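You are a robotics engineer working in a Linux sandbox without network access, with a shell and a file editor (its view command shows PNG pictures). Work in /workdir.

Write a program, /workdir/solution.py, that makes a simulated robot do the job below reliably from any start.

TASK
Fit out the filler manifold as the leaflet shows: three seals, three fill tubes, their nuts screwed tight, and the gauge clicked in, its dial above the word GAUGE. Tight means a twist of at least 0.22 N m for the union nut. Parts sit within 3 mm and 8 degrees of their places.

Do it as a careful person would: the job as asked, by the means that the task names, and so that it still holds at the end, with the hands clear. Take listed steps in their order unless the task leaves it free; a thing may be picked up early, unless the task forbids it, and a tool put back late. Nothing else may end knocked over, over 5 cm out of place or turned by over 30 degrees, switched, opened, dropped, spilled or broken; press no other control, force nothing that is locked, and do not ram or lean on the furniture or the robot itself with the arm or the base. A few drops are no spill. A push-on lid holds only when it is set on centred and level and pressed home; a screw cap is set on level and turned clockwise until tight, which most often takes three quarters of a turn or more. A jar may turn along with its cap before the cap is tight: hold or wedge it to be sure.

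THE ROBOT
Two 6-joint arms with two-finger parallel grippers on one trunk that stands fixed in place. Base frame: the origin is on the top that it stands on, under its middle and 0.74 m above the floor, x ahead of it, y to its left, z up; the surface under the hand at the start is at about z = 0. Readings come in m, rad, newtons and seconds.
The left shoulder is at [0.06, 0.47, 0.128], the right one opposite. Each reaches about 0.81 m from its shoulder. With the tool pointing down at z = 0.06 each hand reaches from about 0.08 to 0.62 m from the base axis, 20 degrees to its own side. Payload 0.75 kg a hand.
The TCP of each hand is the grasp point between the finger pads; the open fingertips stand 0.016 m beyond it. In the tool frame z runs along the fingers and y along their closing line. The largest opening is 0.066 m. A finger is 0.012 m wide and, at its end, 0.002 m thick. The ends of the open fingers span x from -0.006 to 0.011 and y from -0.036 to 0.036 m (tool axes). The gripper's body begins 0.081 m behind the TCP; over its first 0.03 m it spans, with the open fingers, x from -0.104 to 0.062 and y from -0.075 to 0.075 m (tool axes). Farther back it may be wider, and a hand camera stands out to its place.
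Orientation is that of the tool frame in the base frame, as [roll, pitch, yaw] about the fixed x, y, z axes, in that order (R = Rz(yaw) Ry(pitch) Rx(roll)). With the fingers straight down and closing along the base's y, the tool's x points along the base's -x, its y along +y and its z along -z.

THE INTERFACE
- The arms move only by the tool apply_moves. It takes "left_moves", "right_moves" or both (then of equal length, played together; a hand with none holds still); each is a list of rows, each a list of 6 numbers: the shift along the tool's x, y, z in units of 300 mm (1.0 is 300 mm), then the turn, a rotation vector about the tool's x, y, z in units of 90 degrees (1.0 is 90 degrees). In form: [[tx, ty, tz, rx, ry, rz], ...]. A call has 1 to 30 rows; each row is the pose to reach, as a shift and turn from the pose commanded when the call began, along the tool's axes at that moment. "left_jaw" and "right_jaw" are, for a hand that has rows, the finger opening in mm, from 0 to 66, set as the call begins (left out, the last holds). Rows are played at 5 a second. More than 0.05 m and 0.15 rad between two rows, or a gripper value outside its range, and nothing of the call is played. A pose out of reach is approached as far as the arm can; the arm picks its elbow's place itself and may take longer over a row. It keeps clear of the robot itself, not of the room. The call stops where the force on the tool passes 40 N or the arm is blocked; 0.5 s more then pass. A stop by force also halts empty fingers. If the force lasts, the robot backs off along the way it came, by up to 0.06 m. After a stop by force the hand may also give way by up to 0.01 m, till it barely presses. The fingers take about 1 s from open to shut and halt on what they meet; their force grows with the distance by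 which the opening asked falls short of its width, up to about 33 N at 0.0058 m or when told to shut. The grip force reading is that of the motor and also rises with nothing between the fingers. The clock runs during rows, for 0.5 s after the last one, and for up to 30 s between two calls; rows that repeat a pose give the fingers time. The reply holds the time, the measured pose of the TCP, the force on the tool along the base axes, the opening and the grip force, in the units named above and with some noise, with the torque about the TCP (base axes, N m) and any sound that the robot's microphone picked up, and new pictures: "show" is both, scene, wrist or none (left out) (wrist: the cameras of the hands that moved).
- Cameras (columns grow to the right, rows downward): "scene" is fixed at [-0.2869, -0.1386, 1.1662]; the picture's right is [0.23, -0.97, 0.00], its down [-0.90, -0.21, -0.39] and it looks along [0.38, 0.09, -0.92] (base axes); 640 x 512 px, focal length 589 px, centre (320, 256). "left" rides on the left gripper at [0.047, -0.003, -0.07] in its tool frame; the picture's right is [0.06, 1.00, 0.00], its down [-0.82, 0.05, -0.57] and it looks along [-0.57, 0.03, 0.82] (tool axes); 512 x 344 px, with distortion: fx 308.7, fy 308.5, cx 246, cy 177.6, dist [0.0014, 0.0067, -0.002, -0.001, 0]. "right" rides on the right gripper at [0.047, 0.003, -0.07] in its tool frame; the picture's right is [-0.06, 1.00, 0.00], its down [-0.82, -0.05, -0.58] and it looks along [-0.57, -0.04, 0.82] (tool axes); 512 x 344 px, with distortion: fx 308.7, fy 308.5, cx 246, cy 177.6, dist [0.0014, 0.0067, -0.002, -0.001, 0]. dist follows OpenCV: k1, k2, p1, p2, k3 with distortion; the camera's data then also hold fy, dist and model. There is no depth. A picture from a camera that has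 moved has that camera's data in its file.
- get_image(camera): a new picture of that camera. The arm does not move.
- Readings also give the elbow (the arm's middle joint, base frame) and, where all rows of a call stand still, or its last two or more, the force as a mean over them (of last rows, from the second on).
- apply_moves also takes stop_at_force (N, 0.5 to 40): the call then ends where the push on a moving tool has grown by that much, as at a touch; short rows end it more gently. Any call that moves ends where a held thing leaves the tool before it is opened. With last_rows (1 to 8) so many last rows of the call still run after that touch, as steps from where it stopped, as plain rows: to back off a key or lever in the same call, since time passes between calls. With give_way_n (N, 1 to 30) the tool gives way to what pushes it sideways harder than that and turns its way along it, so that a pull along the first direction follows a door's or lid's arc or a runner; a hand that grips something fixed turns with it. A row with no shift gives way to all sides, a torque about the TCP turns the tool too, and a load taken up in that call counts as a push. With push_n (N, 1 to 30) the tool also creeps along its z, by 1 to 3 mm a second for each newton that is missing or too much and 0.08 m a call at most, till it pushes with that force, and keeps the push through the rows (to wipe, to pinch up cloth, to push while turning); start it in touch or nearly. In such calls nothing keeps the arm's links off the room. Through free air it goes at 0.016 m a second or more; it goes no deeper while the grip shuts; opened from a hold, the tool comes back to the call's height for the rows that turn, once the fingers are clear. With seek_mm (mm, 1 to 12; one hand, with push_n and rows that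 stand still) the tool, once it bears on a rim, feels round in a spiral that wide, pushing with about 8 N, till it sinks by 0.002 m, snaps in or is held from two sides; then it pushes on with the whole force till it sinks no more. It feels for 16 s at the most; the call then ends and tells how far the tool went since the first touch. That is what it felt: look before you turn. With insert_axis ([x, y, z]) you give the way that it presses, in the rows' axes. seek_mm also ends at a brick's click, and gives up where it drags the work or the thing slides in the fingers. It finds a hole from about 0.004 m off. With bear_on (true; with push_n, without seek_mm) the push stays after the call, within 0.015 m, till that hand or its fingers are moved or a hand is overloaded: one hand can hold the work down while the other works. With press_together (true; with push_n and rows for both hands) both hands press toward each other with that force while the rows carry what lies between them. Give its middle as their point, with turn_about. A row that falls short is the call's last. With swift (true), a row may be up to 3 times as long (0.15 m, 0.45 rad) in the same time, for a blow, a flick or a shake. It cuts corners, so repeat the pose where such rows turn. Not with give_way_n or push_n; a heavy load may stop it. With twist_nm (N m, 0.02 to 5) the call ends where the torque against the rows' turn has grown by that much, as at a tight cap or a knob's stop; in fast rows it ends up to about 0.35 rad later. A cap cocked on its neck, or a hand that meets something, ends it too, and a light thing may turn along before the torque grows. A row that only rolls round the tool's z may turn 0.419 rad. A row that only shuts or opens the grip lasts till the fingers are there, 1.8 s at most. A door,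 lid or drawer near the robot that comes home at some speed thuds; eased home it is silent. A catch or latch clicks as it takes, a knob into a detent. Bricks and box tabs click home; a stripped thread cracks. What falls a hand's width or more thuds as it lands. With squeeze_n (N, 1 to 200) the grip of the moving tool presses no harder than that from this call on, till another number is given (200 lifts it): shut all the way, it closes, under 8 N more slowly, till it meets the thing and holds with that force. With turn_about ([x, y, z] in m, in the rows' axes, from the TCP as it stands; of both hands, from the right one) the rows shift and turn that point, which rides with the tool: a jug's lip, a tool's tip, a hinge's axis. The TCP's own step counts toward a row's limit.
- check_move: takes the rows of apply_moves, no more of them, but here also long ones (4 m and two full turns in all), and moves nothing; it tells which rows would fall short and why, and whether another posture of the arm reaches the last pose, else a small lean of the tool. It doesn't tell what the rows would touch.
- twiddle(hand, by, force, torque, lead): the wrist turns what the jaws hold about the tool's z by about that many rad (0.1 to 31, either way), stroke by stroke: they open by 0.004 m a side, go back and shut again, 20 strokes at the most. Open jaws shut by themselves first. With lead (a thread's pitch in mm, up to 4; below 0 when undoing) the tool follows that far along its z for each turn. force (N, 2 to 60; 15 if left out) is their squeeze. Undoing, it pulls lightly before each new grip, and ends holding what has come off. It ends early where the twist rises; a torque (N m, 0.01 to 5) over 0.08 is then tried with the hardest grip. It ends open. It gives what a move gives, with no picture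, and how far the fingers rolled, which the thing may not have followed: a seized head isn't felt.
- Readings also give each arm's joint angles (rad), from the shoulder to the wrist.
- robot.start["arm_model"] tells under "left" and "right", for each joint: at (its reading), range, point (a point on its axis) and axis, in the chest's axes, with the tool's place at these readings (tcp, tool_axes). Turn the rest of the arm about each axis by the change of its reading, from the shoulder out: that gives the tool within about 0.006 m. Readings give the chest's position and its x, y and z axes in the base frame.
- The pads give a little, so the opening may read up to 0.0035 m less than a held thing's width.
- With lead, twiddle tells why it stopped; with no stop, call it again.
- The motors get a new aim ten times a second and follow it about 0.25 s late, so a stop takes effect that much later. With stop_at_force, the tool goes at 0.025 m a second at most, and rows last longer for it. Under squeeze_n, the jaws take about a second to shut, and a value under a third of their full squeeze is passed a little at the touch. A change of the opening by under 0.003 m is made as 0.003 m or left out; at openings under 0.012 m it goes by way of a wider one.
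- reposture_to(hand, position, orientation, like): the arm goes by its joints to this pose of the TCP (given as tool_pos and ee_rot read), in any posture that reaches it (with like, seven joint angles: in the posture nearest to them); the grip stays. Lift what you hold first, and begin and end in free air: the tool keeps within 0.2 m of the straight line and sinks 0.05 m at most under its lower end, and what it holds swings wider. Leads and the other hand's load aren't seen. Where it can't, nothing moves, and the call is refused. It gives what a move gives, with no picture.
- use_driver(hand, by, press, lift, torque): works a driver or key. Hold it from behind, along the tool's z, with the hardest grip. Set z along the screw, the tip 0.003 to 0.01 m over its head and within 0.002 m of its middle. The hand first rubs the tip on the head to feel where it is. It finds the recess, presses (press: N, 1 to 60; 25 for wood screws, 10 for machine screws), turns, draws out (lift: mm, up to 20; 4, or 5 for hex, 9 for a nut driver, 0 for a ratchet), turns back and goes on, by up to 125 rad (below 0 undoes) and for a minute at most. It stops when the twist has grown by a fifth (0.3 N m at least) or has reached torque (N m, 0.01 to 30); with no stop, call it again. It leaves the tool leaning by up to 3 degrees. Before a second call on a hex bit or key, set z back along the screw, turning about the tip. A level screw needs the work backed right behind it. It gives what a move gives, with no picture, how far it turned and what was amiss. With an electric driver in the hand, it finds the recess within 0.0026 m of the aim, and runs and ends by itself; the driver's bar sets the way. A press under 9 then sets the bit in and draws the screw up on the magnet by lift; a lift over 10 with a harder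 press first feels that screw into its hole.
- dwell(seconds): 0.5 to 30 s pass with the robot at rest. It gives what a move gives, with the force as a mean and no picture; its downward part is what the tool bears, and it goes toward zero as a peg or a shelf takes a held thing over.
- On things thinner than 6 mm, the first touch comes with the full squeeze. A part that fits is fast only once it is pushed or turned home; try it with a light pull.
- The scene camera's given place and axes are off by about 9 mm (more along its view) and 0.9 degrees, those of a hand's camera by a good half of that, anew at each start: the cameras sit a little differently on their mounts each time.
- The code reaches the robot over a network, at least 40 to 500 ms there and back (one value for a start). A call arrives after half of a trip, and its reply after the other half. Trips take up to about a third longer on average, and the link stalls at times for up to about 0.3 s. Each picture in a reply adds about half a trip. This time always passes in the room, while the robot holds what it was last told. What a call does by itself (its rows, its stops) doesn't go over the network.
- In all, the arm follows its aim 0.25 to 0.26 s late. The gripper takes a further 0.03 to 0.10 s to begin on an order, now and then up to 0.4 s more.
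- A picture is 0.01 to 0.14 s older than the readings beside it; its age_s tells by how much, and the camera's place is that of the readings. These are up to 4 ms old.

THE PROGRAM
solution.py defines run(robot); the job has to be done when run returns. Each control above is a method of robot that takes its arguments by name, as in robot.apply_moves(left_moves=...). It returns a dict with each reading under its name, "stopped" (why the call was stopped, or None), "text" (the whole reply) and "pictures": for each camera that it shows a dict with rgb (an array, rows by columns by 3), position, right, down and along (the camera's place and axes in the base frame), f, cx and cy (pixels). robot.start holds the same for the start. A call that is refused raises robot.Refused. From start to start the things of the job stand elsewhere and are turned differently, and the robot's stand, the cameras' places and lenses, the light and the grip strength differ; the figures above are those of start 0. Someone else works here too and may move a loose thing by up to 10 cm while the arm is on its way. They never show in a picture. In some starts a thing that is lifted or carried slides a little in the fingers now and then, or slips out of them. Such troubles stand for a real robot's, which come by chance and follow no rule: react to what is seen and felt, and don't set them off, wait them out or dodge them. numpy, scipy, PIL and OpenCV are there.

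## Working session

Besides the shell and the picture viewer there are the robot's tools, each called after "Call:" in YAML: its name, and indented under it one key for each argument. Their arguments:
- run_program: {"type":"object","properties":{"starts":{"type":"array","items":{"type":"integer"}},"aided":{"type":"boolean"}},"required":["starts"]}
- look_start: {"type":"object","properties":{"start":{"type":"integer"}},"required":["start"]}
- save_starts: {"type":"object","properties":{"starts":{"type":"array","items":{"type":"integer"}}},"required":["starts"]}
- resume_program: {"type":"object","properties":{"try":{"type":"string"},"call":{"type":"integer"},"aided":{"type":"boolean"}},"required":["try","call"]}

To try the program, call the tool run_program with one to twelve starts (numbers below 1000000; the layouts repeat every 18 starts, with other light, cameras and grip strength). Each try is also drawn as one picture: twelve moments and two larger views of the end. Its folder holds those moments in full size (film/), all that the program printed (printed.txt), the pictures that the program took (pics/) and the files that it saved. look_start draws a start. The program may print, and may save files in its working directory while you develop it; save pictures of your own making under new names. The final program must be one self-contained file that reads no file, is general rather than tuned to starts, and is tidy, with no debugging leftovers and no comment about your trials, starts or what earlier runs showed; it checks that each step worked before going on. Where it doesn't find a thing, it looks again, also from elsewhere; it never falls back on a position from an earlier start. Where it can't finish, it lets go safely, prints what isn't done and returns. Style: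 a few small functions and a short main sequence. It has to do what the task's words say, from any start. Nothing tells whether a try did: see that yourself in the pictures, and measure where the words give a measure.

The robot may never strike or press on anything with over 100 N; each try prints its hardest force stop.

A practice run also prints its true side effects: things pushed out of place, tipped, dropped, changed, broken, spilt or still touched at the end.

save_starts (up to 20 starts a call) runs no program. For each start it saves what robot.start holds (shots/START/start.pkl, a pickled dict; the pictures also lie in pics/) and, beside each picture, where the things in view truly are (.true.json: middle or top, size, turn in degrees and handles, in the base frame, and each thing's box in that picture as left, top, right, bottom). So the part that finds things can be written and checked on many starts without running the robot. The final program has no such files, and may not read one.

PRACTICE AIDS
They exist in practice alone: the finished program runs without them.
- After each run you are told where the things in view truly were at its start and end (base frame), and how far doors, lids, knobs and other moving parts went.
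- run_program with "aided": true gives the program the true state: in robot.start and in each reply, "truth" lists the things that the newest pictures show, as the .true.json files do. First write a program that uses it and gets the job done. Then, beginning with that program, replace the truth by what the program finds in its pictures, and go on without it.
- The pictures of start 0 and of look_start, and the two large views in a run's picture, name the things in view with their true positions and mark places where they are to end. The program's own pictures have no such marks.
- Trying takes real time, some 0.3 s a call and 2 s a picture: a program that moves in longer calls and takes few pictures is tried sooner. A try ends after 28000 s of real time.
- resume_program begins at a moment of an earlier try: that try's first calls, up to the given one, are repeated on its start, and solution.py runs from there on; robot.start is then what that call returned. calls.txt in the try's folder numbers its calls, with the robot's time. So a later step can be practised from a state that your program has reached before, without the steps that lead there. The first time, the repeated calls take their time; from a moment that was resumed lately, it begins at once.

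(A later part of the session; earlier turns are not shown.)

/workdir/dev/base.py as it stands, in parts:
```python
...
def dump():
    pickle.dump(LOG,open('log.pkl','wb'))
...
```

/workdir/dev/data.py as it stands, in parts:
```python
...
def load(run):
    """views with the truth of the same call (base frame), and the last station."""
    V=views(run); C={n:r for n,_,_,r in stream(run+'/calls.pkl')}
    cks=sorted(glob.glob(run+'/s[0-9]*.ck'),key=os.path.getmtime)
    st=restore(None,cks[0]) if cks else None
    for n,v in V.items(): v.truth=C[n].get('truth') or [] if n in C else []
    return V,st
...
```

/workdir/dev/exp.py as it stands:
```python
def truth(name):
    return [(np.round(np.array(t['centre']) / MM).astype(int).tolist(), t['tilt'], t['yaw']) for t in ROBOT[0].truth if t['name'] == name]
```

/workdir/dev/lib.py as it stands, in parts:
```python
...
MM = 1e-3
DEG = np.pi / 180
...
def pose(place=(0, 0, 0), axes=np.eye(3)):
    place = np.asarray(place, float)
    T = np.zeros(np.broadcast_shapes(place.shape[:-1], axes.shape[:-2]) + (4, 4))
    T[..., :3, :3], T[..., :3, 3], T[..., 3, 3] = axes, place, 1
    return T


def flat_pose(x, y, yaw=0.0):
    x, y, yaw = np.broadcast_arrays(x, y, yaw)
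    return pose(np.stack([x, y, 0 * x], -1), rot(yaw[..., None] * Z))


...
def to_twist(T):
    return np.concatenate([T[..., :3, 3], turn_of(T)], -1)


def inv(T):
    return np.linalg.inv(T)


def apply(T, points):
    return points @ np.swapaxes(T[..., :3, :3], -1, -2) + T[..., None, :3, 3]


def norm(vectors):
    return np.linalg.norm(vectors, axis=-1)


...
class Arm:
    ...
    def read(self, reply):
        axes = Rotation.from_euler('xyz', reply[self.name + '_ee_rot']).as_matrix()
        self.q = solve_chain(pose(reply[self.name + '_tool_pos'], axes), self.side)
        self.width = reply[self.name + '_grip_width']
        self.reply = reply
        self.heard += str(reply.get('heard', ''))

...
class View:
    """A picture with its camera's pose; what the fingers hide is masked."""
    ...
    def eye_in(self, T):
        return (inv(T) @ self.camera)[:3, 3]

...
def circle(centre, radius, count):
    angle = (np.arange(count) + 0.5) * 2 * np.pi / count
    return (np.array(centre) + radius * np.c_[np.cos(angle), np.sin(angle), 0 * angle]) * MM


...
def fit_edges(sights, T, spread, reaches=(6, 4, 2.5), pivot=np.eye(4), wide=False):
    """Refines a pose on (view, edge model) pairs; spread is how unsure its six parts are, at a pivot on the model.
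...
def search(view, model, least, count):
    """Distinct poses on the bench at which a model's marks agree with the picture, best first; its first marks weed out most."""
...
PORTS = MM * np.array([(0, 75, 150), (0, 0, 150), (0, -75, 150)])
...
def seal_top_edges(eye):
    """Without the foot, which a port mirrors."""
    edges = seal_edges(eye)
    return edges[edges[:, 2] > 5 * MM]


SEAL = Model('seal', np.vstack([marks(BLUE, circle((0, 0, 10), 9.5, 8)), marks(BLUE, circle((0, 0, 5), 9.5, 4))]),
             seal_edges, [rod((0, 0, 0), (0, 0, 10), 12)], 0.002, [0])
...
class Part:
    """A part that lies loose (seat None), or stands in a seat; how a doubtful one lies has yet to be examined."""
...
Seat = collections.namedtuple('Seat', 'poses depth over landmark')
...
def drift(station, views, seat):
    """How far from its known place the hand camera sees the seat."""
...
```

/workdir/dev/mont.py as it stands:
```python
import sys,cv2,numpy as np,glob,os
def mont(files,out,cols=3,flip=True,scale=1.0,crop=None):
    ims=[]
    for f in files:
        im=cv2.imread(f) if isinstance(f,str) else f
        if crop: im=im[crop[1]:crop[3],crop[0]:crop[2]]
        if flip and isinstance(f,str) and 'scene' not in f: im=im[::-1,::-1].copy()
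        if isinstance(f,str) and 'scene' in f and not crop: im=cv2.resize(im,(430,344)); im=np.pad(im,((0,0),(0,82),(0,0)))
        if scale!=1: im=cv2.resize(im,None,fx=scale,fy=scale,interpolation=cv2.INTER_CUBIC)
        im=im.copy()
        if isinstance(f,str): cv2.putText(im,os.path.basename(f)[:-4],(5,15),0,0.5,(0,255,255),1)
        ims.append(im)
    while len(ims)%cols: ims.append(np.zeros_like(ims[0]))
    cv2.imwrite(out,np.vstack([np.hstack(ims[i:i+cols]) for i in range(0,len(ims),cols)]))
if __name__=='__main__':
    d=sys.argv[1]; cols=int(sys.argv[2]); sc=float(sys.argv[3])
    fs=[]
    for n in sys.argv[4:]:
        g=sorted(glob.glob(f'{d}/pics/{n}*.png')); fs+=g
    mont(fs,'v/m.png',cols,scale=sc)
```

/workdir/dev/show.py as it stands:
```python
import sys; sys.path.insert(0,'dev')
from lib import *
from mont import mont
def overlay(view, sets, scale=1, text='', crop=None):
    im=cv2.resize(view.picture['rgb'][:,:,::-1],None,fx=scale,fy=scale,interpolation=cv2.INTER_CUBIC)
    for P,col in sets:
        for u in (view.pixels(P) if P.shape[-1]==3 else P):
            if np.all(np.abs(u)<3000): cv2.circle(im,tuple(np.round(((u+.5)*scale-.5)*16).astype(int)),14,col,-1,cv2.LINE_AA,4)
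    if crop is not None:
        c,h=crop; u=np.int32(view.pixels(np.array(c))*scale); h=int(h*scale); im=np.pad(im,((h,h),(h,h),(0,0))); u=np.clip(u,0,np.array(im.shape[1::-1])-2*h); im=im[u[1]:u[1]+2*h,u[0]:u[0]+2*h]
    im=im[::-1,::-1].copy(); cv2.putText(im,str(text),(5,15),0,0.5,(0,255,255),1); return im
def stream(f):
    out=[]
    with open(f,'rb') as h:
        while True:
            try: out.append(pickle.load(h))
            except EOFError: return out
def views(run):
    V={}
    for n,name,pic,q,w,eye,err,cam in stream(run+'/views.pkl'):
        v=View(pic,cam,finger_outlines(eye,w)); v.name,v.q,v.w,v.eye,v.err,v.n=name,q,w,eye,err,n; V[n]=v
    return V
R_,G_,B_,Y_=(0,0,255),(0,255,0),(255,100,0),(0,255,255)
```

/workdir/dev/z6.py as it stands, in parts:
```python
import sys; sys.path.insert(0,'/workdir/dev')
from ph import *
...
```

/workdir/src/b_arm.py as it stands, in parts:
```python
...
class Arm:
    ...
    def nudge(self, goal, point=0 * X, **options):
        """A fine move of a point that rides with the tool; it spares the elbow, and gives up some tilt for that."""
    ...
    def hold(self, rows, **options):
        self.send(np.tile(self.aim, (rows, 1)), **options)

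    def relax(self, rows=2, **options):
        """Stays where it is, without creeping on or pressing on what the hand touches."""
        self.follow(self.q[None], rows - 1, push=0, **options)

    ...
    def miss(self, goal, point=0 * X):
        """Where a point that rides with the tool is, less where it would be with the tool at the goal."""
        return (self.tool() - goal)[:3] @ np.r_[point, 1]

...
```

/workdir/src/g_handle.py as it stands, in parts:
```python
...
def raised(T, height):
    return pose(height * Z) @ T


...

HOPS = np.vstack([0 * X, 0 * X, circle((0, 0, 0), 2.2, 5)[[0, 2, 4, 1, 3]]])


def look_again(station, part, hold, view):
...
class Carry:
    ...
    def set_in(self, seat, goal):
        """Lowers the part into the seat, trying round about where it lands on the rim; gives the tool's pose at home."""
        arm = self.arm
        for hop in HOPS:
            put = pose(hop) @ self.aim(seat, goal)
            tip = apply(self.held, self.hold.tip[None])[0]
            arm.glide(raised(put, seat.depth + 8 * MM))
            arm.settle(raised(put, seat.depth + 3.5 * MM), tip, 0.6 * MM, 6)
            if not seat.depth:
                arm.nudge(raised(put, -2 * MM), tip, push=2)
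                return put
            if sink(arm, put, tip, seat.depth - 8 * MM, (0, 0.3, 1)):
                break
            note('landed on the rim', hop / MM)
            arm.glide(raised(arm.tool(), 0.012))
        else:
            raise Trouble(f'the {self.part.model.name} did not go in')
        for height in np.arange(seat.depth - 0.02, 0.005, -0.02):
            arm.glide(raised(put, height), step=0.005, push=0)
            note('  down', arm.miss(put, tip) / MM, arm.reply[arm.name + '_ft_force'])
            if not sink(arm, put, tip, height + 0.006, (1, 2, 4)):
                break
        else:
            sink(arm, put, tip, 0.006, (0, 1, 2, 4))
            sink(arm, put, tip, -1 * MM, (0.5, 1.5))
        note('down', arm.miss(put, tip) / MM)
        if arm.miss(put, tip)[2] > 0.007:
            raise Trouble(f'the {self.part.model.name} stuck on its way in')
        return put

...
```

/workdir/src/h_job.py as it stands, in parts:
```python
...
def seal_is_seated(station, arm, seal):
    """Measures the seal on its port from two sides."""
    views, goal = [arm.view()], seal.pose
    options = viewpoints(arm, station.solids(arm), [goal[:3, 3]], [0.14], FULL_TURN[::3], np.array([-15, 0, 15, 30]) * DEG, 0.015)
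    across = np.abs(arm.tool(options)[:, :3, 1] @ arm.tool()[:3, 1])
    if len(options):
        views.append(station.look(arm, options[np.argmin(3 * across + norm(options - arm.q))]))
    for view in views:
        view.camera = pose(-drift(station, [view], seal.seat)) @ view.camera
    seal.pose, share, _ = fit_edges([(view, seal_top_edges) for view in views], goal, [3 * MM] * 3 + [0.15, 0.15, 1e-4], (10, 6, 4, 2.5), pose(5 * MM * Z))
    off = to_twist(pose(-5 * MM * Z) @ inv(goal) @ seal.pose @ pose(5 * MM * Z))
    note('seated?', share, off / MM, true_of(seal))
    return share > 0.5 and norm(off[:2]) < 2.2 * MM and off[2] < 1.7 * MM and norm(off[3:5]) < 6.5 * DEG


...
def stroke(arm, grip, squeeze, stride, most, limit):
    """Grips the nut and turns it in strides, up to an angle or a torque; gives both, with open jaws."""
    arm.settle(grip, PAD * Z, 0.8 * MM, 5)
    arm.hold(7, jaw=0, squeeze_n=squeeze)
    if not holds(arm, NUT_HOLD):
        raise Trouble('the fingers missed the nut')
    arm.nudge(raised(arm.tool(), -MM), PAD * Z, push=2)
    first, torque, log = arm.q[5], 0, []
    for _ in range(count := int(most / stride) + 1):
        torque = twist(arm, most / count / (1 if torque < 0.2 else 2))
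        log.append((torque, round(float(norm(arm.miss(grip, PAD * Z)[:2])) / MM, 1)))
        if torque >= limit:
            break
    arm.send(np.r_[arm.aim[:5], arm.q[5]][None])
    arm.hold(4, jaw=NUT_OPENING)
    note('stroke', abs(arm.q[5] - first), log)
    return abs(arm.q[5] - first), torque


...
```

```bash
cd /workdir; cat dev/b1.py | head -40; cat dev/harness.py 2>/dev/null | head -80; ls dev/*.py | tr '\n' ' '; cat dev/build.sh
```

```text
import sys,glob,re; sys.path.insert(0,'dev')
from show import *
import lib; lib.note=lambda *a:None
np.set_printoptions(precision=2)
num=lambda s:np.array(s.split(),float)
R=[]
for run in sorted(glob.glob(sys.argv[1])):
    L=open(run+'/notes.txt').read().split('\n'); st=restore(None,run+'/s1.ck')
    C={n:(kw,r) for n,name,kw,r in ((n,a,b,{k:v for k,v in c.items() if k!='pictures'}) for n,a,b,c in stream(run+'/calls.pkl')) if n<260}
    H={n:h for n,_,h in stream(run+'/held.pkl')}
    for i,l in enumerate(L):
        if 'seated?' in l:
            j=[k for k in range(i) if '] settle' in L[k]][-1]; n=int(re.match(r'\[(\d+)',L[j]).group(1))
            if n+6 not in C: continue
            m0=num(re.search(r'settle \d+ \[(.*?)\]',L[j]).group(1)); held=H[max(k for k in H if k<=n)]
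            arm=st.left if 'left_moves' in C[n][0] else st.right
            def P(k): arm.read(C[k][1]); return (arm.tool()@held)[:3,3]/MM
            k=n+1; rows=[]
            rad=np.r_[P(n)[:2]-[60,470*arm.side],0]; rad/=norm(rad); B=np.array([rad,np.cross(Z,rad),Z])
            while arm.name+'_jaw' not in C[k][0]: rows.append(B@(P(k)-P(n)+m0+[0,0,3.5])); k+=1
            t=re.search(r'\], (\d+), ',l); R.append((B@(m0+[0,0,3.5]),rows[0],rows[-1],int(t.group(1)) if t else 0))
for name,sel in (('ok',[r for r in R if r[3]<3]),('bad',[r for r in R if r[3]>=3])):
    if sel: print(name,len(sel),*['%s+-%s'%(np.mean([r[k] for r in sel],0),np.std([r[k] for r in sel],0)) for k in range(3)],sep='\n   ')
dev/a1.py dev/a2.py dev/a3.py dev/a4.py dev/a5.py dev/a6.py dev/a7.py dev/a8.py dev/a9.py dev/b1.py dev/b2.py dev/b3.py dev/base.py dev/data.py dev/e1.py dev/e2.py dev/e3.py dev/e4.py dev/err.py dev/err2.py dev/exp.py dev/fing.py dev/fing2.py dev/fr.py dev/full.py dev/g1.py dev/g2.py dev/g3.py dev/g4.py dev/g5.py dev/g6.py dev/hook.py dev/kin.py dev/lib.py dev/man.py dev/man2.py dev/mont.py dev/names.py dev/ov.py dev/p1.py dev/p2.py dev/p3.py dev/p4.py dev/p5.py dev/p6.py dev/p7.py dev/p8.py dev/p9.py dev/ph.py dev/plot.py dev/recal.py dev/seal.py dev/show.py dev/stiff.py dev/sub.py dev/sv.py dev/t1.py dev/t10.py dev/t11.py dev/t12.py dev/t13.py dev/t14.py dev/t15.py dev/t2.py dev/t3.py dev/t4.py dev/t5.py dev/t6.py dev/t7.py dev/t8.py dev/t9.py dev/toss.py dev/tri.py dev/u1.py dev/u2.py dev/u3.py dev/u4.py dev/u5.py dev/vis.py dev/world.py dev/x1.py dev/x2.py dev/x3.py dev/x4.py dev/x5.py dev/x6.py dev/x7.py dev/x8.py dev/y1.py dev/y10.py dev/y2.py dev/y3.py dev/y4.py dev/y5.py dev/y6.py dev/y7.py dev/y8.py dev/y9.py dev/z1.py dev/z2.py dev/z3.py dev/z4.py dev/z5.py dev/z6.py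 dev/z7.py #!/bin/bash
# build.sh NAME [RUN STEP]
cd /workdir; cat src/*.py dev/hook.py > dev/lib.py; cat dev/lib.py dev/exp.py dev/$1.py > solution.py
if [ -n "$2" ]; then echo "RESUME = ('../$2/s$3.ck', $3)" >> solution.py; grep -h "CHECKPOINT s$3\$" runs/$2/notes.txt; else echo "RESUME = None" >> solution.py; fi
python3 -m py_compile solution.py && wc -l solution.py
python3 dev/names.py
```

```bash
cd /workdir; cat dev/exp.py dev/hook.py | head -90; sed -n '/^\[6[89]\]/p;/^\[70\]/p' runs/039_start106/notes.txt | cut -c1-150; cat > dev/b4.py <<'E'
import sys; sys.path.insert(0,'dev')
from show import *
import lib; lib.note=lambda *a:None
ims=[]
for run,n,y in (('106',70,.115),('106',195,.115),('106',321,.115),('91',346,-.085),('103',365,-.035),('106',583,.04)):
    V=views('runs/039_start'+run)
    for k in sorted(k for k in V if k<=n)[-2:]:
        v=V[k]; goal=pose((.21,y,.148)); e=seal_top_edges(v.eye_in(goal))
        ims.append(overlay(v,[(apply(goal,e[:,:3]),Y_)],3,f'{run} {k}',(goal[:3,3]+.005*Z,50)))
mont(ims,'v/m.png',4)
E
python3 dev/b4.py
```

```text
def truth(name):
    return [(np.round(np.array(t['centre']) / MM).astype(int).tolist(), t['tilt'], t['yaw']) for t in ROBOT[0].truth if t['name'] == name]
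# ---- development harness
import pickle, sys, time, os, traceback
np.set_printoptions(precision=3, suppress=True, linewidth=200)
_log = open('notes.txt', 'w') if __name__ != 'lib' else sys.stdout
ROBOT = [None]
def note(*a):
    a = [round(float(x), 4) if isinstance(x, (float, np.floating)) else x for x in a]
    print('[%s]' % (ROBOT[0].n if ROBOT[0] else ''), *a, file=_log, flush=True)
class Proxy:
    def __init__(s, robot, n=0):
        s.robot, s.n, s.start, s.Refused = robot, n, robot.start, robot.Refused
    def __getattr__(s, name):
        if name.startswith('__'): raise AttributeError(name)
        def call(**kw):
            r = getattr(s.robot, name)(**kw); s.n += 1
            if r.get('truth'): s.truth = r['truth']
            extra = [l for l in r['text'].split('\n') if not l.startswith(('t:', 'left', 'right', 'chest', 'stops so far'))]
            if extra or r['stopped']: note(name, 'TEXT', extra, r['stopped'])
            with open('calls.pkl', 'ab') as f: pickle.dump((s.n, name, kw, r), f)
            return r
        return call
VIEWS = []
_view = Arm.view
def _logged_view(self):
    v = _view(self)
    with open('views.pkl', 'ab') as f: pickle.dump((ROBOT[0].n, self.name, v.picture, self.q, self.width, self.eye, self.errors, v.camera), f)
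    return v
Arm.view = _logged_view
def freeze(x):
    if isinstance(x, Model): return {'__model': x.name}
    if isinstance(x, Seat): return {'__seat': freeze(list(x))}
    if callable(x): return {'__edges': [manifold_edges, RACK.edges, STAND.edges, seal_top_edges].index(x)}
    if isinstance(x, (list, tuple)): return type(x)(freeze(y) for y in x)
    if type(x).__name__ in ('Arm', 'Station', 'Part'): return {'__cls': type(x).__name__, **{k: freeze(v) for k, v in vars(x).items() if k not in ('robot', 'reply', 'left', 'right', 'busy')}}
    return x
def thaw(x, robot):
    if isinstance(x, dict) and '__model' in x: return [m for m in (SEAL, NUT, TUBE, GAUGE) if m.name == x['__model']][0]
    if isinstance(x, dict) and '__seat' in x: return Seat(*thaw(x['__seat'], robot))
    if isinstance(x, dict) and '__edges' in x: return [manifold_edges, RACK.edges, STAND.edges, seal_top_edges][x['__edges']]
    if isinstance(x, (list, tuple)): return type(x)(thaw(y, robot) for y in x)
    if isinstance(x, dict) and '__cls' in x:
        o = object.__new__(globals()[x['__cls']]); vars(o).update({k: thaw(v, robot) for k, v in x.items() if k != '__cls'})
        if x['__cls'] == 'Arm': o.robot = robot; o.reply = robot.start if robot else None; vars(o).pop('lag', 0); o.heard = ''; '011' in CK[0] and o.forget_aim()
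        if x['__cls'] == 'Station': o.left, o.right = o.arms; vars(o).setdefault('lost', None); vars(o).setdefault('mishaps', []); o.busy = o.left
        if x['__cls'] == 'Part': vars(o).setdefault('seat', None); vars(o).setdefault('turned', 0); vars(o).setdefault('doubtful', False)
        return o
    return x
def checkpoint(station, name):
    pickle.dump((ROBOT[0].n, freeze(station)), open(name + '.ck', 'wb')); note('CHECKPOINT', name)
CK = ['']
def restore(robot, path):
    CK[0] = path
    n, s = pickle.load(open(path, 'rb'))
    if robot: robot.n = n
    return thaw(s, robot)
def harness(main):
    def run(robot):
        ROBOT[0] = robot = Proxy(robot); t = time.time()
        try: main(robot)
        except Exception: note(traceback.format_exc()); print(traceback.format_exc()[-160:])
        note('real', time.time() - t, 'cpu', time.process_time())
    return run

TRUE_NAME = {'seal': 'tube seal', 'nut': 'union nut', 'tube': 'fill tube', 'gauge': 'pressure gauge'}
CENTRE = {'seal': (0, 0, .005), 'nut': (0, 0, .012), 'tube': (0, 0, .0825), 'gauge': (.0145, 0, .012)}
OFFSET = [np.zeros(3)]
def nearest_truth(model, T):
    c = apply(T, np.array([CENTRE[model.name]]))[0]
    ts = [t for t in getattr(ROBOT[0], 'truth', []) if t['name'] == TRUE_NAME[model.name]]
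    return (min(ts, key=lambda t: norm(t['centre'] - c)), c) if ts else (None, c)
_look_again = look_again
def look_again(station, part, hold, view):
    moved = _look_again(station, part, hold, view)
    t, c = nearest_truth(part.model, part.pose)
    if t: OFFSET[0] = c - t['centre']
    return moved
def true_in_hand(arm, part, held):
    t, c = nearest_truth(part.model, arm.tool() @ held)
    return t and ((arm.tool()[:3, :3].T @ (t['centre'] + OFFSET[0] - c) / MM).round(1), t['tilt'])
def keep(arm, part, held):
    with open('held.pkl', 'ab') as f: pickle.dump((ROBOT[0].n, part.model.name, held), f)
    return ''
def true_of(part):
    t, c = nearest_truth(part.model, part.pose)
    return t and (t['centre'], t['tilt'], t['yaw'])
[70] drift 0.8654 [0.22  0.543 0.006] [0.075 0.143 0.148]
[70] drift 0.5439 [0.523 1.03  0.004] [0.096 0.25  0.146]
[70] seated? 0.7703 [ -0.678   0.329   0.203 207.24   27.757  -0.   ] ([0.21, 0.114, 0.153], 0, -11.0)
[70] RESULT B False ([0.21, 0.114, 0.153], 0, -11.0)
[70] plan seal -0.5412 left pitch 0.0 [ 1.132  0.085  1.646  0.119  1.401 -0.539] [ 0.937  0.522  1.509  0.12   1.106 -0.039]
```

View /workdir/v/m.png

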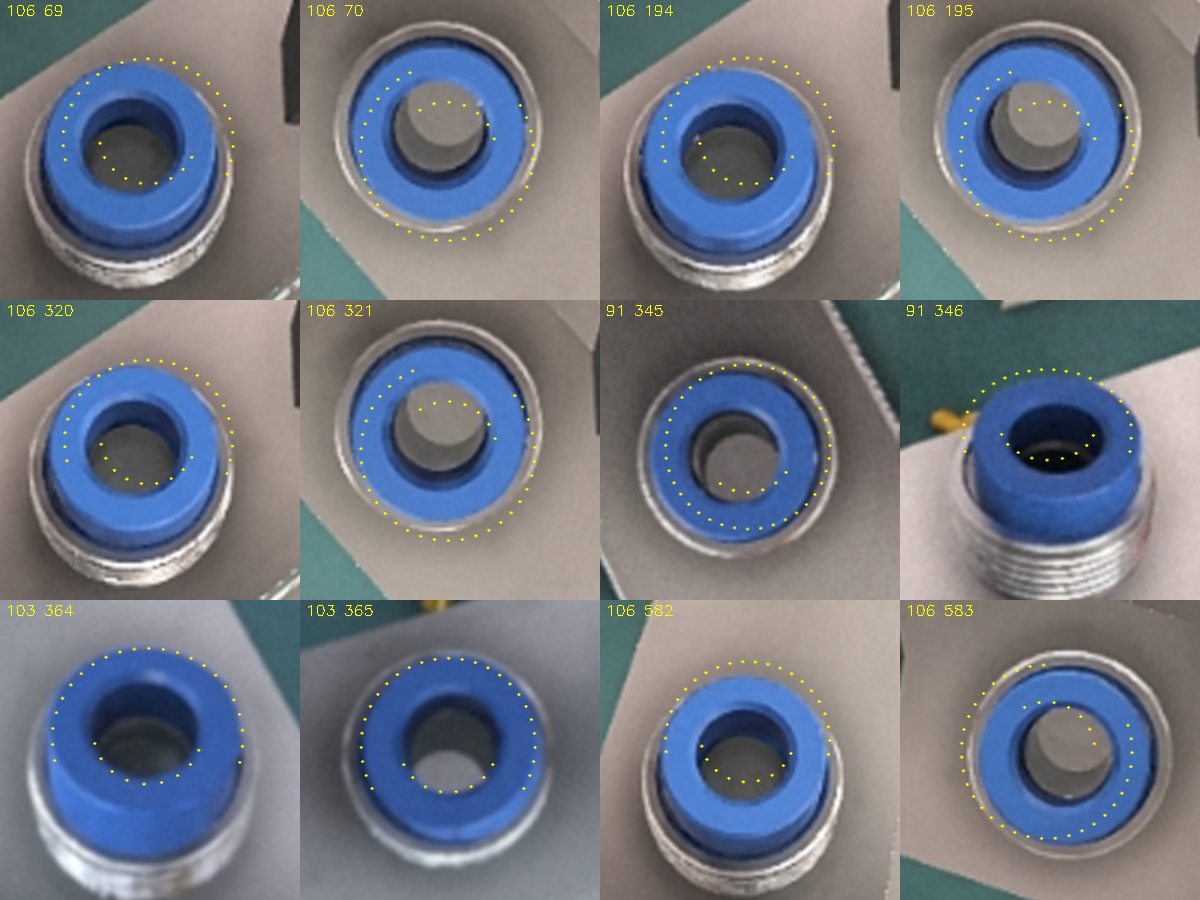

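```bash
cd /workdir; cat > dev/b5.py <<'E'
import sys,glob,re; sys.path.insert(0,'dev')
from show import *
import lib; lib.note=lambda *a:None
np.set_printoptions(precision=2,suppress=True)
class S: parts=[]
out=[]
for run in sorted(glob.glob('runs/03[89]_*')):
    L=open(run+'/notes.txt').read().split('\n')
    sol=[l for l in L if '] solve' in l]
    if len(sol)<10: continue
    M=flat_pose(*np.array(re.search(r'solve \[(.*?)\]',sol[-1]).group(1).split(),float)); V=views(run)
    for l in L:
        m=re.search(r'\[(\d+)\] RESULT (\w) (\w+) \(\[(.*?)\], (\d+)',l)
        if not m: continue
        n=int(m.group(1)); c=np.array(m.group(4).split(','),float); tilt=int(m.group(5)); tilt=min(tilt,180-tilt)
        port=min(PORTS,key=lambda p:norm(apply(M,p[None])[0]-c)); goal=M@pose(port-2*MM*Z)
        seat=Seat(goal[None],0,0,(manifold_edges,M))
        vs=[V[k] for k in sorted(k for k in V if k<=n)[-2:]]
        S.parts=[Part(SEAL,goal)]
        for v in vs: v.camera=pose(-drift(S,[v],seat))@v.camera
        out.append((run[5:],n,tilt,c[2],goal,[(v.picture,v.camera,v.hidden) for v in vs]))
pickle.dump(out,open('/tmp/seated.pkl','wb')); print(len(out))
E
python3 dev/b5.py; cat > dev/b6.py <<'E'
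import sys,glob,re; sys.path.insert(0,'dev')
from show import *
import lib; lib.note=lambda *a:None
np.set_printoptions(precision=2,suppress=True)
R=[]
for run,n,tilt,z,goal,vs in pickle.load(open('/tmp/seated.pkl','rb')):
    vs=[View(*v) for v in vs]; sights=[(v,seal_top_edges) for v in vs]; P=pose(5*MM*Z)
    T,free,_=fit_edges(sights,goal,[3*MM]*3+[0.15,0.15,1e-4],(10,6,4,2.5),P); off=to_twist(inv(P)@inv(goal)@T@P)
    T1,level,_=fit_edges(sights,goal,[1*MM,1*MM,0.2*MM,0.005,0.005,1e-4],(6,4,2.5),P); o1=to_twist(inv(goal)@T1)
    T2,free2,_=fit_edges(sights,T1,[2*MM]*3+[0.1,0.1,1e-4],(4,3,2.5),P); o2=to_twist(inv(P)@inv(goal)@T2@P)
    R.append((run,n,tilt,free,off[2]/MM,norm(off[3:5])/DEG,level,o1[2]/MM,norm(o1[:2])/MM,free2,o2[2]/MM,norm(o2[3:5])/DEG))
for r in sorted(R,key=lambda r:(r[2]>2,r[5])):
    if r[2]>2 or r[5]>4.3 or r[4]>1.3 or r[6]<0.68: print(r[0][:12],r[1],r[2],np.array(r[3:]))
a=np.array([r[3:] for r in R if r[2]<=2]); print(len(a)); print(np.percentile(a,[1,10,50,90,99],axis=0))
E
python3 dev/b6.py
```

```text
264
039_start106 471 0 [0.92 1.54 0.62 0.9  0.35 0.65 0.93 1.53 0.91]
039_start106 583 0 [1.   1.7  0.72 0.96 0.4  0.22 1.   1.76 0.52]
039_start106 113 0 [0.93 1.45 0.94 0.93 0.34 0.85 0.92 1.34 1.04]
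039_start103 573 0 [ 0.97 -0.76  4.46  0.97 -0.01  0.35  0.99 -0.64  4.24]
039_start93 222 0 [ 0.98 -0.73  4.55  0.91 -0.14  0.29  0.98 -0.78  4.44]
038_start97 200 0 [ 0.91 -0.25  4.74  0.87  0.05  0.47  0.91 -0.2   4.55]
039_start106 195 0 [ 0.83 -1.19  4.8   0.72 -0.2   0.04  0.84 -1.14  4.57]
039_start95 322 0 [ 0.94 -0.73  4.87  0.9  -0.06  0.73  0.93 -0.54  3.81]
038_start93 266 0 [ 0.99 -0.12  4.88  0.99  0.08  0.51  0.97 -0.02  4.11]
039_start91 346 0 [0.83 1.04 5.26 0.77 0.45 1.92 0.84 1.05 4.81]
039_start93 259 0 [ 1.   -0.45  5.48  0.95  0.03  0.24  1.   -0.3   4.9 ]
038_start91 538 0 [ 0.74 -2.36  5.59  0.53 -0.17  0.13  0.85 -3.16  6.58]
038_start100 466 0 [ 0.89 -1.65  5.85  0.78 -0.14  0.38  0.84 -1.37  5.27]
039_start106 321 0 [ 0.79 -0.92  8.48  0.75 -0.17  0.78  0.81 -1.01  7.15]
039_start106 70 0 [ 0.78 -0.63  9.99  0.74 -0.12  0.86  0.77 -0.66  9.13]
039_start103 365 8 [1.   0.41 4.1  0.91 0.04 0.42 1.   0.43 4.03]
038_start98 530 10 [0.85 2.28 5.82 0.63 0.34 1.22 0.87 2.18 6.02]
038_start92 210 9 [0.94 1.93 6.33 0.79 0.37 0.74 0.93 1.86 5.68]
038_start93 118 9 [0.98 2.16 8.05 0.64 0.39 0.58 1.   2.17 7.72]
038_start93 346 9 [0.98 2.06 8.29 0.63 0.42 0.55 0.98 2.02 8.3 ]
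038_start97 310 9 [0.95 2.89 8.63 0.76 0.38 0.36 0.96 2.78 7.15]
039_start93 184 9 [1.   2.25 8.71 0.57 0.39 0.47 1.   2.22 8.45]
038_start100 186 9 [0.96 1.57 8.73 0.66 0.44 0.82 0.94 1.56 8.65]
038_start100 349 9 [0.93 2.37 8.74 0.74 0.38 1.19 0.93 2.39 8.49]
038_start92 170 9 [0.96 1.96 9.32 0.68 0.4  0.52 0.96 1.94 9.34]
039_start111 183 9 [0.99 2.   9.39 0.66 0.38 0.35 0.97 2.06 8.97]
039_start98 563 10 [0.94 1.55 9.69 0.6  0.3  1.28 0.97 1.57 9.37]
039_start111 655 9 [0.98 1.88 9.69 0.59 0.29 0.66 0.98 1.96 9.16]
039_start95 600 9 [0.87 2.44 9.72 0.74 0.02 0.88 0.88 2.45 9.64]
038_start98 496 9 [0.94 1.47 9.83 0.61 0.51 1.24 0.94 1.47 9.76]
038_start101 77 11 [0.96 2.65 9.95 0.68 0.21 2.56 0.94 2.5  9.25]
039_start95 518 9 [ 0.93  2.05 10.09  0.66  0.08  0.83  0.94  2.03  9.93]
039_start98 118 8 [ 0.94  1.34 10.27  0.58  0.37  0.69  0.94  1.36  9.99]
038_start92 69 11 [ 0.94  2.12 10.32  0.7   0.37  1.98  0.94  2.13  9.41]
039_start113 152 12 [ 0.99  2.13 10.66  0.61  0.37  2.69  0.99  2.12 10.53]
039_start113 70 9 [ 0.97  2.07 10.82  0.51  0.28  0.43  0.97  2.08 10.68]
038_start101 465 11 [ 1.    2.04 11.09  0.55  0.24  2.09  1.    2.01 10.99]
039_start93 575 13 [ 1.    2.78 11.5   0.55  0.31  1.86  1.    2.79 11.21]
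038_start91 289 10 [ 0.86  1.96 11.8   0.61 -0.12  1.27  0.87  1.87 11.59]
038_start91 422 10 [ 0.83  1.89 12.02  0.64 -0.11  1.75  0.86  1.75 12.4 ]
039_start93 72 15 [ 1.    2.93 14.56  0.5   0.31  2.39  1.    2.88 14.5 ]
238
[[ 0.77 -1.16  0.8   0.74 -0.17  0.1   0.8  -1.13  1.05]
 [ 0.89 -0.52  2.01  0.81 -0.06  0.26  0.88 -0.53  1.91]
 [ 0.95  0.04  2.95  0.92  0.12  0.52  0.95  0.06  2.88]
 [ 0.99  0.5   3.83  0.98  0.32  0.82  0.99  0.49  3.66]
 [ 1.    1.39  5.75  1.    0.45  1.11  1.    1.26  6.1 ]]
```

```bash
cd /workdir; python3 - <<'E'
import sys; sys.path.insert(0,'/workdir/dev'); from sub import *
sub('g_handle.py','''                arm.nudge(raised(put, -2 * MM), tip, push=2)
                return put
''','''                arm.nudge(raised(put, -2 * MM), tip, push=2)
                for way in WIGGLE if seat.landmark else ():
                    arm.nudge(pose(way) @ raised(put, arm.miss(put, tip)[2]), tip, push=0.7)
                return put
''')
sub('g_handle.py','''HOPS = np.vstack([0 * X, 0 * X, circle((0, 0, 0), 2.2, 5)[[0, 2, 4, 1, 3]]])
''','''HOPS = np.vstack([0 * X, 0 * X, circle((0, 0, 0), 2.2, 5)[[0, 2, 4, 1, 3]]])
WIGGLE = 1.5 * MM * np.array([X, Y, -X, -Y, 0 * X])
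''')
sub('h_job.py','''    return share > 0.5 and norm(off[:2]) < 2.2 * MM and off[2] < 1.7 * MM and norm(off[3:5]) < 6.5 * DEG
''','''    cocked = off[2] > 1.2 * MM and norm(off[3:5]) > 5 * DEG
    return share > 0.5 and norm(off[:2]) < 2.2 * MM and off[2] < 2.6 * MM and not cocked
''')
sub('h_job.py','arm.hold(7, jaw=0, squeeze_n=squeeze)','arm.relax(7, jaw=0, squeeze_n=squeeze)')
E
dev/build.sh full; cat dev/tr.sh
```

```text
1901 solution.py
#!/bin/bash
for r in runs/$1*; do echo "## ${r#runs/}: $(grep -E 'TROUBLE|landed|carry trouble|Traceback' $r/notes.txt | sed -E 's/ \[.*\]$//; s/TROUBLE //; s/the (left|right) arm was held up: stopped in row//; s/; the commanded.*//; s/\(the readings.*//; s/landed on the rim/RIM/' | grep -v 'carry trouble' | cut -c1-75 | head -${2:-14} | tr '\n' ';')"; done
```

Call:
run_program:
  starts: [108,109,110,111,112,113,114,115,116,117,118,119]
  aided: true

```text
start 108: the program ran to its end; ended at 1174 s after 641 calls; force stops 0; side effects: none; picture: runs/040_start108/film.png
truly, at the start (base frame, m): tube seal middle [0.374, -0.033, 0.005], turned 160.0 degrees; fill tube middle [0.135, 0.26, 0.089], turned -90.0 degrees; tube seal middle [0.085, -0.097, 0.005], turned 148.0 degrees; fill tube middle [0.2, 0.26, 0.089], turned -90.0 degrees; tube seal middle [0.102, -0.197, 0.005], turned 59.0 degrees; fill tube middle [0.265, 0.26, 0.089], turned -90.0 degrees; union nut middle [0.091, -0.31, 0.012], turned -39.0 degrees; union nut middle [0.201, -0.285, 0.012], turned -139.0 degrees; union nut middle [0.015, -0.246, 0.012], turned 47.0 degrees; pressure gauge middle [0.275, -0.48, 0.012], turned 135.0 degrees; leaflet middle [0.462, -0.394, 0.133], turned -89.0 degrees
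truly, at the end (base frame, m): fill tube middle [0.21, -0.084, 0.105], turned -144.0 degrees; fill tube middle [0.21, -0.01, 0.105], turned -133.0 degrees; fill tube middle [0.21, 0.065, 0.105], turned -92.0 degrees; union nut middle [0.21, -0.01, 0.155], turned -7.0 degrees; union nut middle [0.21, -0.085, 0.155], turned -148.0 degrees; union nut middle [0.21, 0.065, 0.155], turned -42.0 degrees; pressure gauge middle [0.21, -0.155, 0.186], turned -90.0 degrees; leaflet middle [0.462, -0.394, 0.133], turned -89.0 degrees

start 109: the program ran to its end; ended at 1434 s after 794 calls; force stops 0; side effects: none; picture: runs/040_start109/film.png
truly, at the start (base frame, m): tube seal middle [0.011, 0.093, 0.005], turned -125.0 degrees; fill tube middle [0.135, 0.26, 0.089], turned -90.0 degrees; tube seal middle [0.059, 0.063, 0.005], turned 86.0 degrees; fill tube middle [0.2, 0.26, 0.089], turned -90.0 degrees; tube seal middle [0.296, 0.189, 0.005], turned -47.0 degrees; fill tube middle [0.265, 0.26, 0.089], turned -90.0 degrees; union nut middle [0.246, -0.269, 0.012], turned -145.0 degrees; union nut middle [0.139, -0.018, 0.012], turned -118.0 degrees; union nut middle [0.037, -0.169, 0.012], turned 139.0 degrees; pressure gauge middle [0.323, -0.131, 0.012], turned -63.0 degrees; leaflet middle [0.514, -0.374, 0.133], turned -89.0 degrees
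truly, at the end (base frame, m): fill tube middle [0.21, 0.065, 0.105], turned -74.0 degrees; fill tube middle [0.21, -0.01, 0.105], turned -92.0 degrees; fill tube middle [0.21, -0.085, 0.105], turned -94.0 degrees; union nut middle [0.21, -0.085, 0.155], turned -156.0 degrees; union nut middle [0.21, -0.01, 0.155], turned -166.0 degrees; union nut middle [0.21, 0.065, 0.155], turned 65.0 degrees; pressure gauge middle [0.21, -0.155, 0.186], turned -89.0 degrees; leaflet middle [0.514, -0.374, 0.133], turned -89.0 degrees

start 110: the program ran to its end; ended at 1063 s after 594 calls; force stops 0; side effects: none; picture: runs/040_start110/film.png
truly, at the start (base frame, m): tube seal middle [0.081, 0.121, 0.005], turned -116.0 degrees; fill tube middle [0.135, 0.26, 0.089], turned -90.0 degrees; tube seal middle [0.38, 0.16, 0.005], turned -41.0 degrees; fill tube middle [0.2, 0.26, 0.089], turned -90.0 degrees; tube seal middle [0.012, 0.136, 0.005], turned -128.0 degrees; fill tube middle [0.265, 0.26, 0.089], turned -90.0 degrees; union nut middle [0.335, -0.156, 0.012], turned 70.0 degrees; union nut middle [0.36, 0.032, 0.012], turned -130.0 degrees; union nut middle [-0.001, -0.309, 0.012], turned -171.0 degrees; pressure gauge middle [0.111, -0.147, 0.012], turned -55.0 degrees; leaflet middle [0.489, -0.379, 0.133], turned -87.0 degrees
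truly, at the end (base frame, m): fill tube middle [0.21, -0.086, 0.105], turned -122.0 degrees; fill tube middle [0.21, -0.011, 0.105], turned -132.0 degrees; fill tube middle [0.21, 0.065, 0.105], turned -126.0 degrees; union nut middle [0.21, -0.085, 0.155], turned 61.0 degrees; union nut middle [0.21, 0.065, 0.155], turned -154.0 degrees; union nut middle [0.21, -0.01, 0.155], turned -154.0 degrees; pressure gauge middle [0.21, -0.155, 0.186], turned -89.0 degrees; leaflet middle [0.489, -0.379, 0.133], turned -87.0 degrees

start 111: the program ran to its end; ended at 1064 s after 628 calls; force stops 0; side effects: none; picture: runs/040_start111/film.png
truly, at the start (base frame, m): tube seal middle [0.107, -0.157, 0.005], turned 21.0 degrees; fill tube middle [0.135, 0.21, 0.089], turned -90.0 degrees; tube seal middle [0.345, -0.229, 0.005], turned -107.0 degrees; fill tube middle [0.2, 0.21, 0.089], turned -90.0 degrees; tube seal middle [0.316, -0.184, 0.005], turned -174.0 degrees; fill tube middle [0.265, 0.21, 0.089], turned -90.0 degrees; union nut middle [0.097, -0.326, 0.012], turned 42.0 degrees; union nut middle [0.23, -0.323, 0.012], turned -173.0 degrees; union nut middle [0.024, -0.185, 0.012], turned -65.0 degrees; pressure gauge middle [0.307, -0.47, 0.018], turned 96.0 degrees; leaflet middle [0.499, -0.355, 0.133], turned -88.0 degrees
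truly, at the end (base frame, m): fill tube middle [0.21, -0.135, 0.105], turned -142.0 degrees; fill tube middle [0.21, -0.06, 0.105], turned -133.0 degrees; fill tube middle [0.21, 0.015, 0.105], turned -132.0 degrees; union nut middle [0.21, -0.06, 0.155], turned -127.0 degrees; union nut middle [0.21, -0.135, 0.155], turned -155.0 degrees; union nut middle [0.21, 0.015, 0.155], turned -124.0 degrees; pressure gauge middle [0.21, -0.205, 0.186], turned -89.0 degrees; leaflet middle [0.499, -0.355, 0.133], turned -88.0 degrees

start 112: the program ran to its end; ended at 1353 s after 628 calls; force stops 0; side effects: none; picture: runs/040_start112/film.png
truly, at the start (base frame, m): tube seal middle [0.363, 0.122, 0.005], turned -86.0 degrees; fill tube middle [0.135, 0.26, 0.089], turned -90.0 degrees; tube seal middle [0.361, 0.19, 0.005], turned -110.0 degrees; fill tube middle [0.2, 0.26, 0.089], turned -90.0 degrees; tube seal middle [0.275, 0.05, 0.005], turned 114.0 degrees; fill tube middle [0.265, 0.26, 0.089], turned -90.0 degrees; union nut middle [0.146, -0.319, 0.012], turned 142.0 degrees; union nut middle [0.111, -0.085, 0.012], turned 65.0 degrees; union nut middle [0.334, -0.109, 0.012], turned -98.0 degrees; pressure gauge middle [0.049, -0.264, 0.012], turned 169.0 degrees; leaflet middle [0.48, -0.407, 0.133], turned -92.0 degrees
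truly, at the end (base frame, m): fill tube middle [0.21, -0.085, 0.105], turned -123.0 degrees; fill tube middle [0.21, -0.01, 0.105], turned -135.0 degrees; fill tube middle [0.21, 0.065, 0.105], turned -97.0 degrees; union nut middle [0.21, -0.01, 0.155], turned -171.0 degrees; union nut middle [0.21, 0.065, 0.155], turned 55.0 degrees; union nut middle [0.21, -0.085, 0.155], turned -102.0 degrees; pressure gauge middle [0.21, -0.155, 0.186], turned -90.0 degrees; leaflet middle [0.48, -0.407, 0.133], turned -92.0 degrees

start 113: the program ran to its end; ended at 1131 s after 619 calls; force stops 0; side effects: none; picture: runs/040_start113/film.png
truly, at the start (base frame, m): tube seal middle [0.174, 0.348, 0.005], turned -164.0 degrees; fill tube middle [0.085, 0.21, 0.089], turned -90.0 degrees; fill tube middle [0.15, 0.21, 0.089], turned -90.0 degrees; fill tube middle [0.215, 0.21, 0.089], turned -90.0 degrees; union nut middle [0.234, -0.298, 0.012], turned -96.0 degrees; union nut middle [-0.039, -0.264, 0.012], turned -86.0 degrees; union nut middle [0.351, -0.114, 0.012], turned 110.0 degrees; pressure gauge middle [0.037, -0.254, 0.012], turned -176.0 degrees; leaflet middle [0.423, -0.48, 0.133], turned -88.0 degrees
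truly, at the end (base frame, m): tube seal middle [0.16, -0.135, 0.153], turned -106.0 degrees; fill tube middle [0.16, 0.015, 0.105], turned -70.0 degrees; tube seal middle [0.16, 0.015, 0.153], turned 134.0 degrees; fill tube middle [0.16, -0.06, 0.105], turned -71.0 degrees; tube seal middle [0.16, -0.06, 0.153], turned 21.0 degrees; fill tube middle [0.16, -0.135, 0.105], turned -72.0 degrees; union nut middle [0.16, -0.135, 0.155], turned -97.0 degrees; union nut middle [0.16, -0.06, 0.155], turned -155.0 degrees; union nut middle [0.16, 0.015, 0.155], turned 110.0 degrees; pressure gauge middle [0.16, -0.205, 0.186], turned -90.0 degrees; leaflet middle [0.423, -0.48, 0.133], turned -88.0 degrees

start 114: the program ran to its end; ended at 438 s after 150 calls; force stops 0; side effects: none; picture: runs/040_start114/film.png
truly, at the start (base frame, m): tube seal middle [0.225, 0.19, 0.005], turned 20.0 degrees; fill tube middle [0.135, 0.26, 0.089], turned -90.0 degrees; tube seal middle [0.093, -0.041, 0.005], turned 106.0 degrees; fill tube middle [0.2, 0.26, 0.089], turned -90.0 degrees; tube seal middle [0.1, -0.223, 0.005], turned -170.0 degrees; fill tube middle [0.265, 0.26, 0.089], turned -90.0 degrees; union nut middle [0.081, -0.141, 0.012], turned 62.0 degrees; union nut middle [0.327, 0.054, 0.012], turned 61.0 degrees; union nut middle [0.33, -0.3, 0.012], turned -10.0 degrees; pressure gauge middle [0.285, -0.208, 0.015], turned -58.0 degrees; leaflet middle [0.508, -0.386, 0.133], turned -88.0 degrees
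truly, at the end (base frame, m): tube seal middle [0.214, 0.192, 0.005], turned 32.0 degrees; fill tube middle [0.135, 0.26, 0.089], turned -90.0 degrees; tube seal middle [0.21, 0.064, 0.153], turned 126.0 degrees; fill tube middle [0.2, 0.26, 0.089], turned -90.0 degrees; tube seal middle [0.21, -0.086, 0.153], turned 179.0 degrees; fill tube middle [0.265, 0.26, 0.089], turned -90.0 degrees; union nut middle [0.081, -0.141, 0.012], turned 62.0 degrees; union nut middle [0.327, 0.054, 0.012], turned 61.0 degrees; union nut middle [0.33, -0.3, 0.012], turned -10.0 degrees; pressure gauge middle [0.285, -0.208, 0.015], turned -58.0 degrees; leaflet middle [0.508, -0.386, 0.133], turned -88.0 degrees
Not done: the seal of head 2 no arm can carry the seal

start 115: the program ran to its end; ended at 1146 s after 600 calls; force stops 0; side effects: none; picture: runs/040_start115/film.png
truly, at the start (base frame, m): tube seal middle [0.385, 0.088, 0.005], turned 171.0 degrees; fill tube middle [0.135, 0.26, 0.089], turned -90.0 degrees; tube seal middle [0.104, -0.196, 0.005], turned 41.0 degrees; fill tube middle [0.2, 0.26, 0.089], turned -90.0 degrees; tube seal middle [0.37, 0.036, 0.005], turned 127.0 degrees; fill tube middle [0.265, 0.26, 0.089], turned -90.0 degrees; union nut middle [0.083, -0.134, 0.012], turned 59.0 degrees; union nut middle [0.339, -0.131, 0.012], turned -138.0 degrees; union nut middle [0.025, -0.265, 0.012], turned -154.0 degrees; pressure gauge middle [0.338, -0.318, 0.012], turned -121.0 degrees; leaflet middle [0.511, -0.382, 0.133], turned -86.0 degrees
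truly, at the end (base frame, m): fill tube middle [0.21, -0.085, 0.105], turned -122.0 degrees; fill tube middle [0.21, -0.011, 0.105], turned -132.0 degrees; fill tube middle [0.21, 0.065, 0.105], turned -122.0 degrees; union nut middle [0.21, -0.085, 0.155], turned 26.0 degrees; union nut middle [0.21, 0.065, 0.155], turned -149.0 degrees; union nut middle [0.21, -0.01, 0.155], turned 147.0 degrees; pressure gauge middle [0.21, -0.155, 0.186], turned -90.0 degrees; leaflet middle [0.511, -0.382, 0.133], turned -86.0 degrees

start 116: the program ran to its end; ended at 1315 s after 676 calls; force stops 0; side effects: none; picture: runs/040_start116/film.png
truly, at the start (base frame, m): tube seal middle [0.311, 0.097, 0.005], turned -148.0 degrees; fill tube middle [0.135, 0.26, 0.089], turned -90.0 degrees; tube seal middle [0.381, 0.287, 0.005], turned 87.0 degrees; fill tube middle [0.2, 0.26, 0.089], turned -90.0 degrees; tube seal middle [0.11, -0.081, 0.005], turned -112.0 degrees; fill tube middle [0.265, 0.26, 0.089], turned -90.0 degrees; union nut middle [0.094, -0.169, 0.012], turned 89.0 degrees; union nut middle [0.378, -0.056, 0.012], turned 133.0 degrees; union nut middle [0.03, -0.284, 0.012], turned 62.0 degrees; pressure gauge middle [0.24, -0.473, 0.012], turned -173.0 degrees; leaflet middle [0.507, -0.332, 0.133], turned -87.0 degrees
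truly, at the end (base frame, m): fill tube middle [0.21, -0.085, 0.105], turned -122.0 degrees; fill tube middle [0.21, 0.065, 0.105], turned -127.0 degrees; fill tube middle [0.21, -0.01, 0.105], turned -81.0 degrees; union nut middle [0.21, -0.085, 0.155], turned 40.0 degrees; union nut middle [0.21, 0.065, 0.155], turned 84.0 degrees; union nut middle [0.21, -0.01, 0.155], turned 20.0 degrees; pressure gauge middle [0.21, -0.155, 0.186], turned -89.0 degrees; leaflet middle [0.507, -0.332, 0.133], turned -87.0 degrees

start 117: the program ran to its end; ended at 1105 s after 625 calls; force stops 0; side effects: none; picture: runs/040_start117/film.png
truly, at the start (base frame, m): tube seal middle [0.156, 0.101, 0.005], turned -96.0 degrees; fill tube middle [-0.015, 0.31, 0.089], turned -90.0 degrees; tube seal middle [0.174, 0.224, 0.005], turned -129.0 degrees; fill tube middle [0.05, 0.31, 0.089], turned -90.0 degrees; tube seal middle [0.165, 0.039, 0.005], turned -141.0 degrees; fill tube middle [0.115, 0.31, 0.089], turned -90.0 degrees; union nut middle [0.027, -0.25, 0.012], turned 36.0 degrees; union nut middle [0.175, -0.092, 0.012], turned 123.0 degrees; union nut middle [0.123, -0.239, 0.012], turned -104.0 degrees; pressure gauge middle [-0.124, -0.131, 0.012], turned 72.0 degrees; leaflet middle [0.346, -0.319, 0.133], turned -87.0 degrees
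truly, at the end (base frame, m): tube seal middle [0.06, 0.04, 0.153], turned -109.0 degrees; fill tube middle [0.06, 0.115, 0.105], turned -53.0 degrees; fill tube middle [0.06, 0.04, 0.105], turned -70.0 degrees; fill tube middle [0.06, -0.035, 0.105], turned -102.0 degrees; union nut middle [0.06, 0.04, 0.155], turned -14.0 degrees; union nut middle [0.06, 0.115, 0.155], turned 84.0 degrees; union nut middle [0.06, -0.035, 0.155], turned -114.0 degrees; leaflet middle [0.346, -0.319, 0.133], turned -87.0 degrees

start 118: the program ran to its end; ended at 1194 s after 626 calls; force stops 0; side effects: none; picture: runs/040_start118/film.png
truly, at the start (base frame, m): tube seal middle [0.362, -0.129, 0.005], turned 23.0 degrees; fill tube middle [0.135, 0.26, 0.089], turned -90.0 degrees; tube seal middle [0.167, -0.254, 0.005], turned -2.0 degrees; fill tube middle [0.2, 0.26, 0.089], turned -90.0 degrees; tube seal middle [0.351, -0.075, 0.005], turned 74.0 degrees; fill tube middle [0.265, 0.26, 0.089], turned -90.0 degrees; union nut middle [0.311, 0.095, 0.012], turned -83.0 degrees; union nut middle [0.044, -0.238, 0.012], turned 175.0 degrees; pressure gauge middle [0.352, -0.243, 0.012], turned -58.0 degrees; leaflet middle [0.51, -0.39, 0.133], turned -92.0 degrees
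truly, at the end (base frame, m): fill tube middle [0.21, -0.01, 0.105], turned -112.0 degrees; fill tube middle [0.21, 0.065, 0.105], turned -113.0 degrees; fill tube middle [0.21, -0.085, 0.105], turned -84.0 degrees; union nut middle [0.21, 0.065, 0.155], turned -115.0 degrees; union nut middle [0.21, -0.085, 0.155], turned -37.0 degrees; union nut middle [0.21, -0.01, 0.155], turned 126.0 degrees; pressure gauge middle [0.21, -0.155, 0.186], turned -90.0 degrees; leaflet middle [0.51, -0.39, 0.133], turned -92.0 degrees

start 119: the program ran to its end; ended at 1221 s after 601 calls; force stops 0; side effects: none; picture: runs/040_start119/film.png
truly, at the start (base frame, m): tube seal middle [0.347, 0.102, 0.005], turned -58.0 degrees; fill tube middle [0.135, 0.26, 0.089], turned -90.0 degrees; tube seal middle [0.038, -0.31, 0.005], turned 170.0 degrees; fill tube middle [0.2, 0.26, 0.089], turned -90.0 degrees; tube seal middle [0.095, -0.17, 0.005], turned -84.0 degrees; fill tube middle [0.265, 0.26, 0.089], turned -90.0 degrees; union nut middle [0.344, -0.059, 0.012], turned 91.0 degrees; union nut middle [0.102, 0.018, 0.012], turned 67.0 degrees; union nut middle [0.249, -0.272, 0.012], turned -7.0 degrees; pressure gauge middle [0.403, -0.074, 0.012], turned 96.0 degrees; leaflet middle [0.513, -0.373, 0.133], turned -91.0 degrees
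truly, at the end (base frame, m): fill tube middle [0.21, -0.085, 0.105], turned -122.0 degrees; fill tube middle [0.21, 0.065, 0.105], turned -101.0 degrees; fill tube middle [0.21, -0.01, 0.105], turned -92.0 degrees; union nut middle [0.21, -0.085, 0.155], turned 72.0 degrees; union nut middle [0.21, 0.065, 0.155], turned 48.0 degrees; union nut middle [0.21, -0.01, 0.155], turned -5.0 degrees; pressure gauge middle [0.21, -0.155, 0.186], turned -90.0 degrees; leaflet middle [0.513, -0.373, 0.133], turned -91.0 degrees
```

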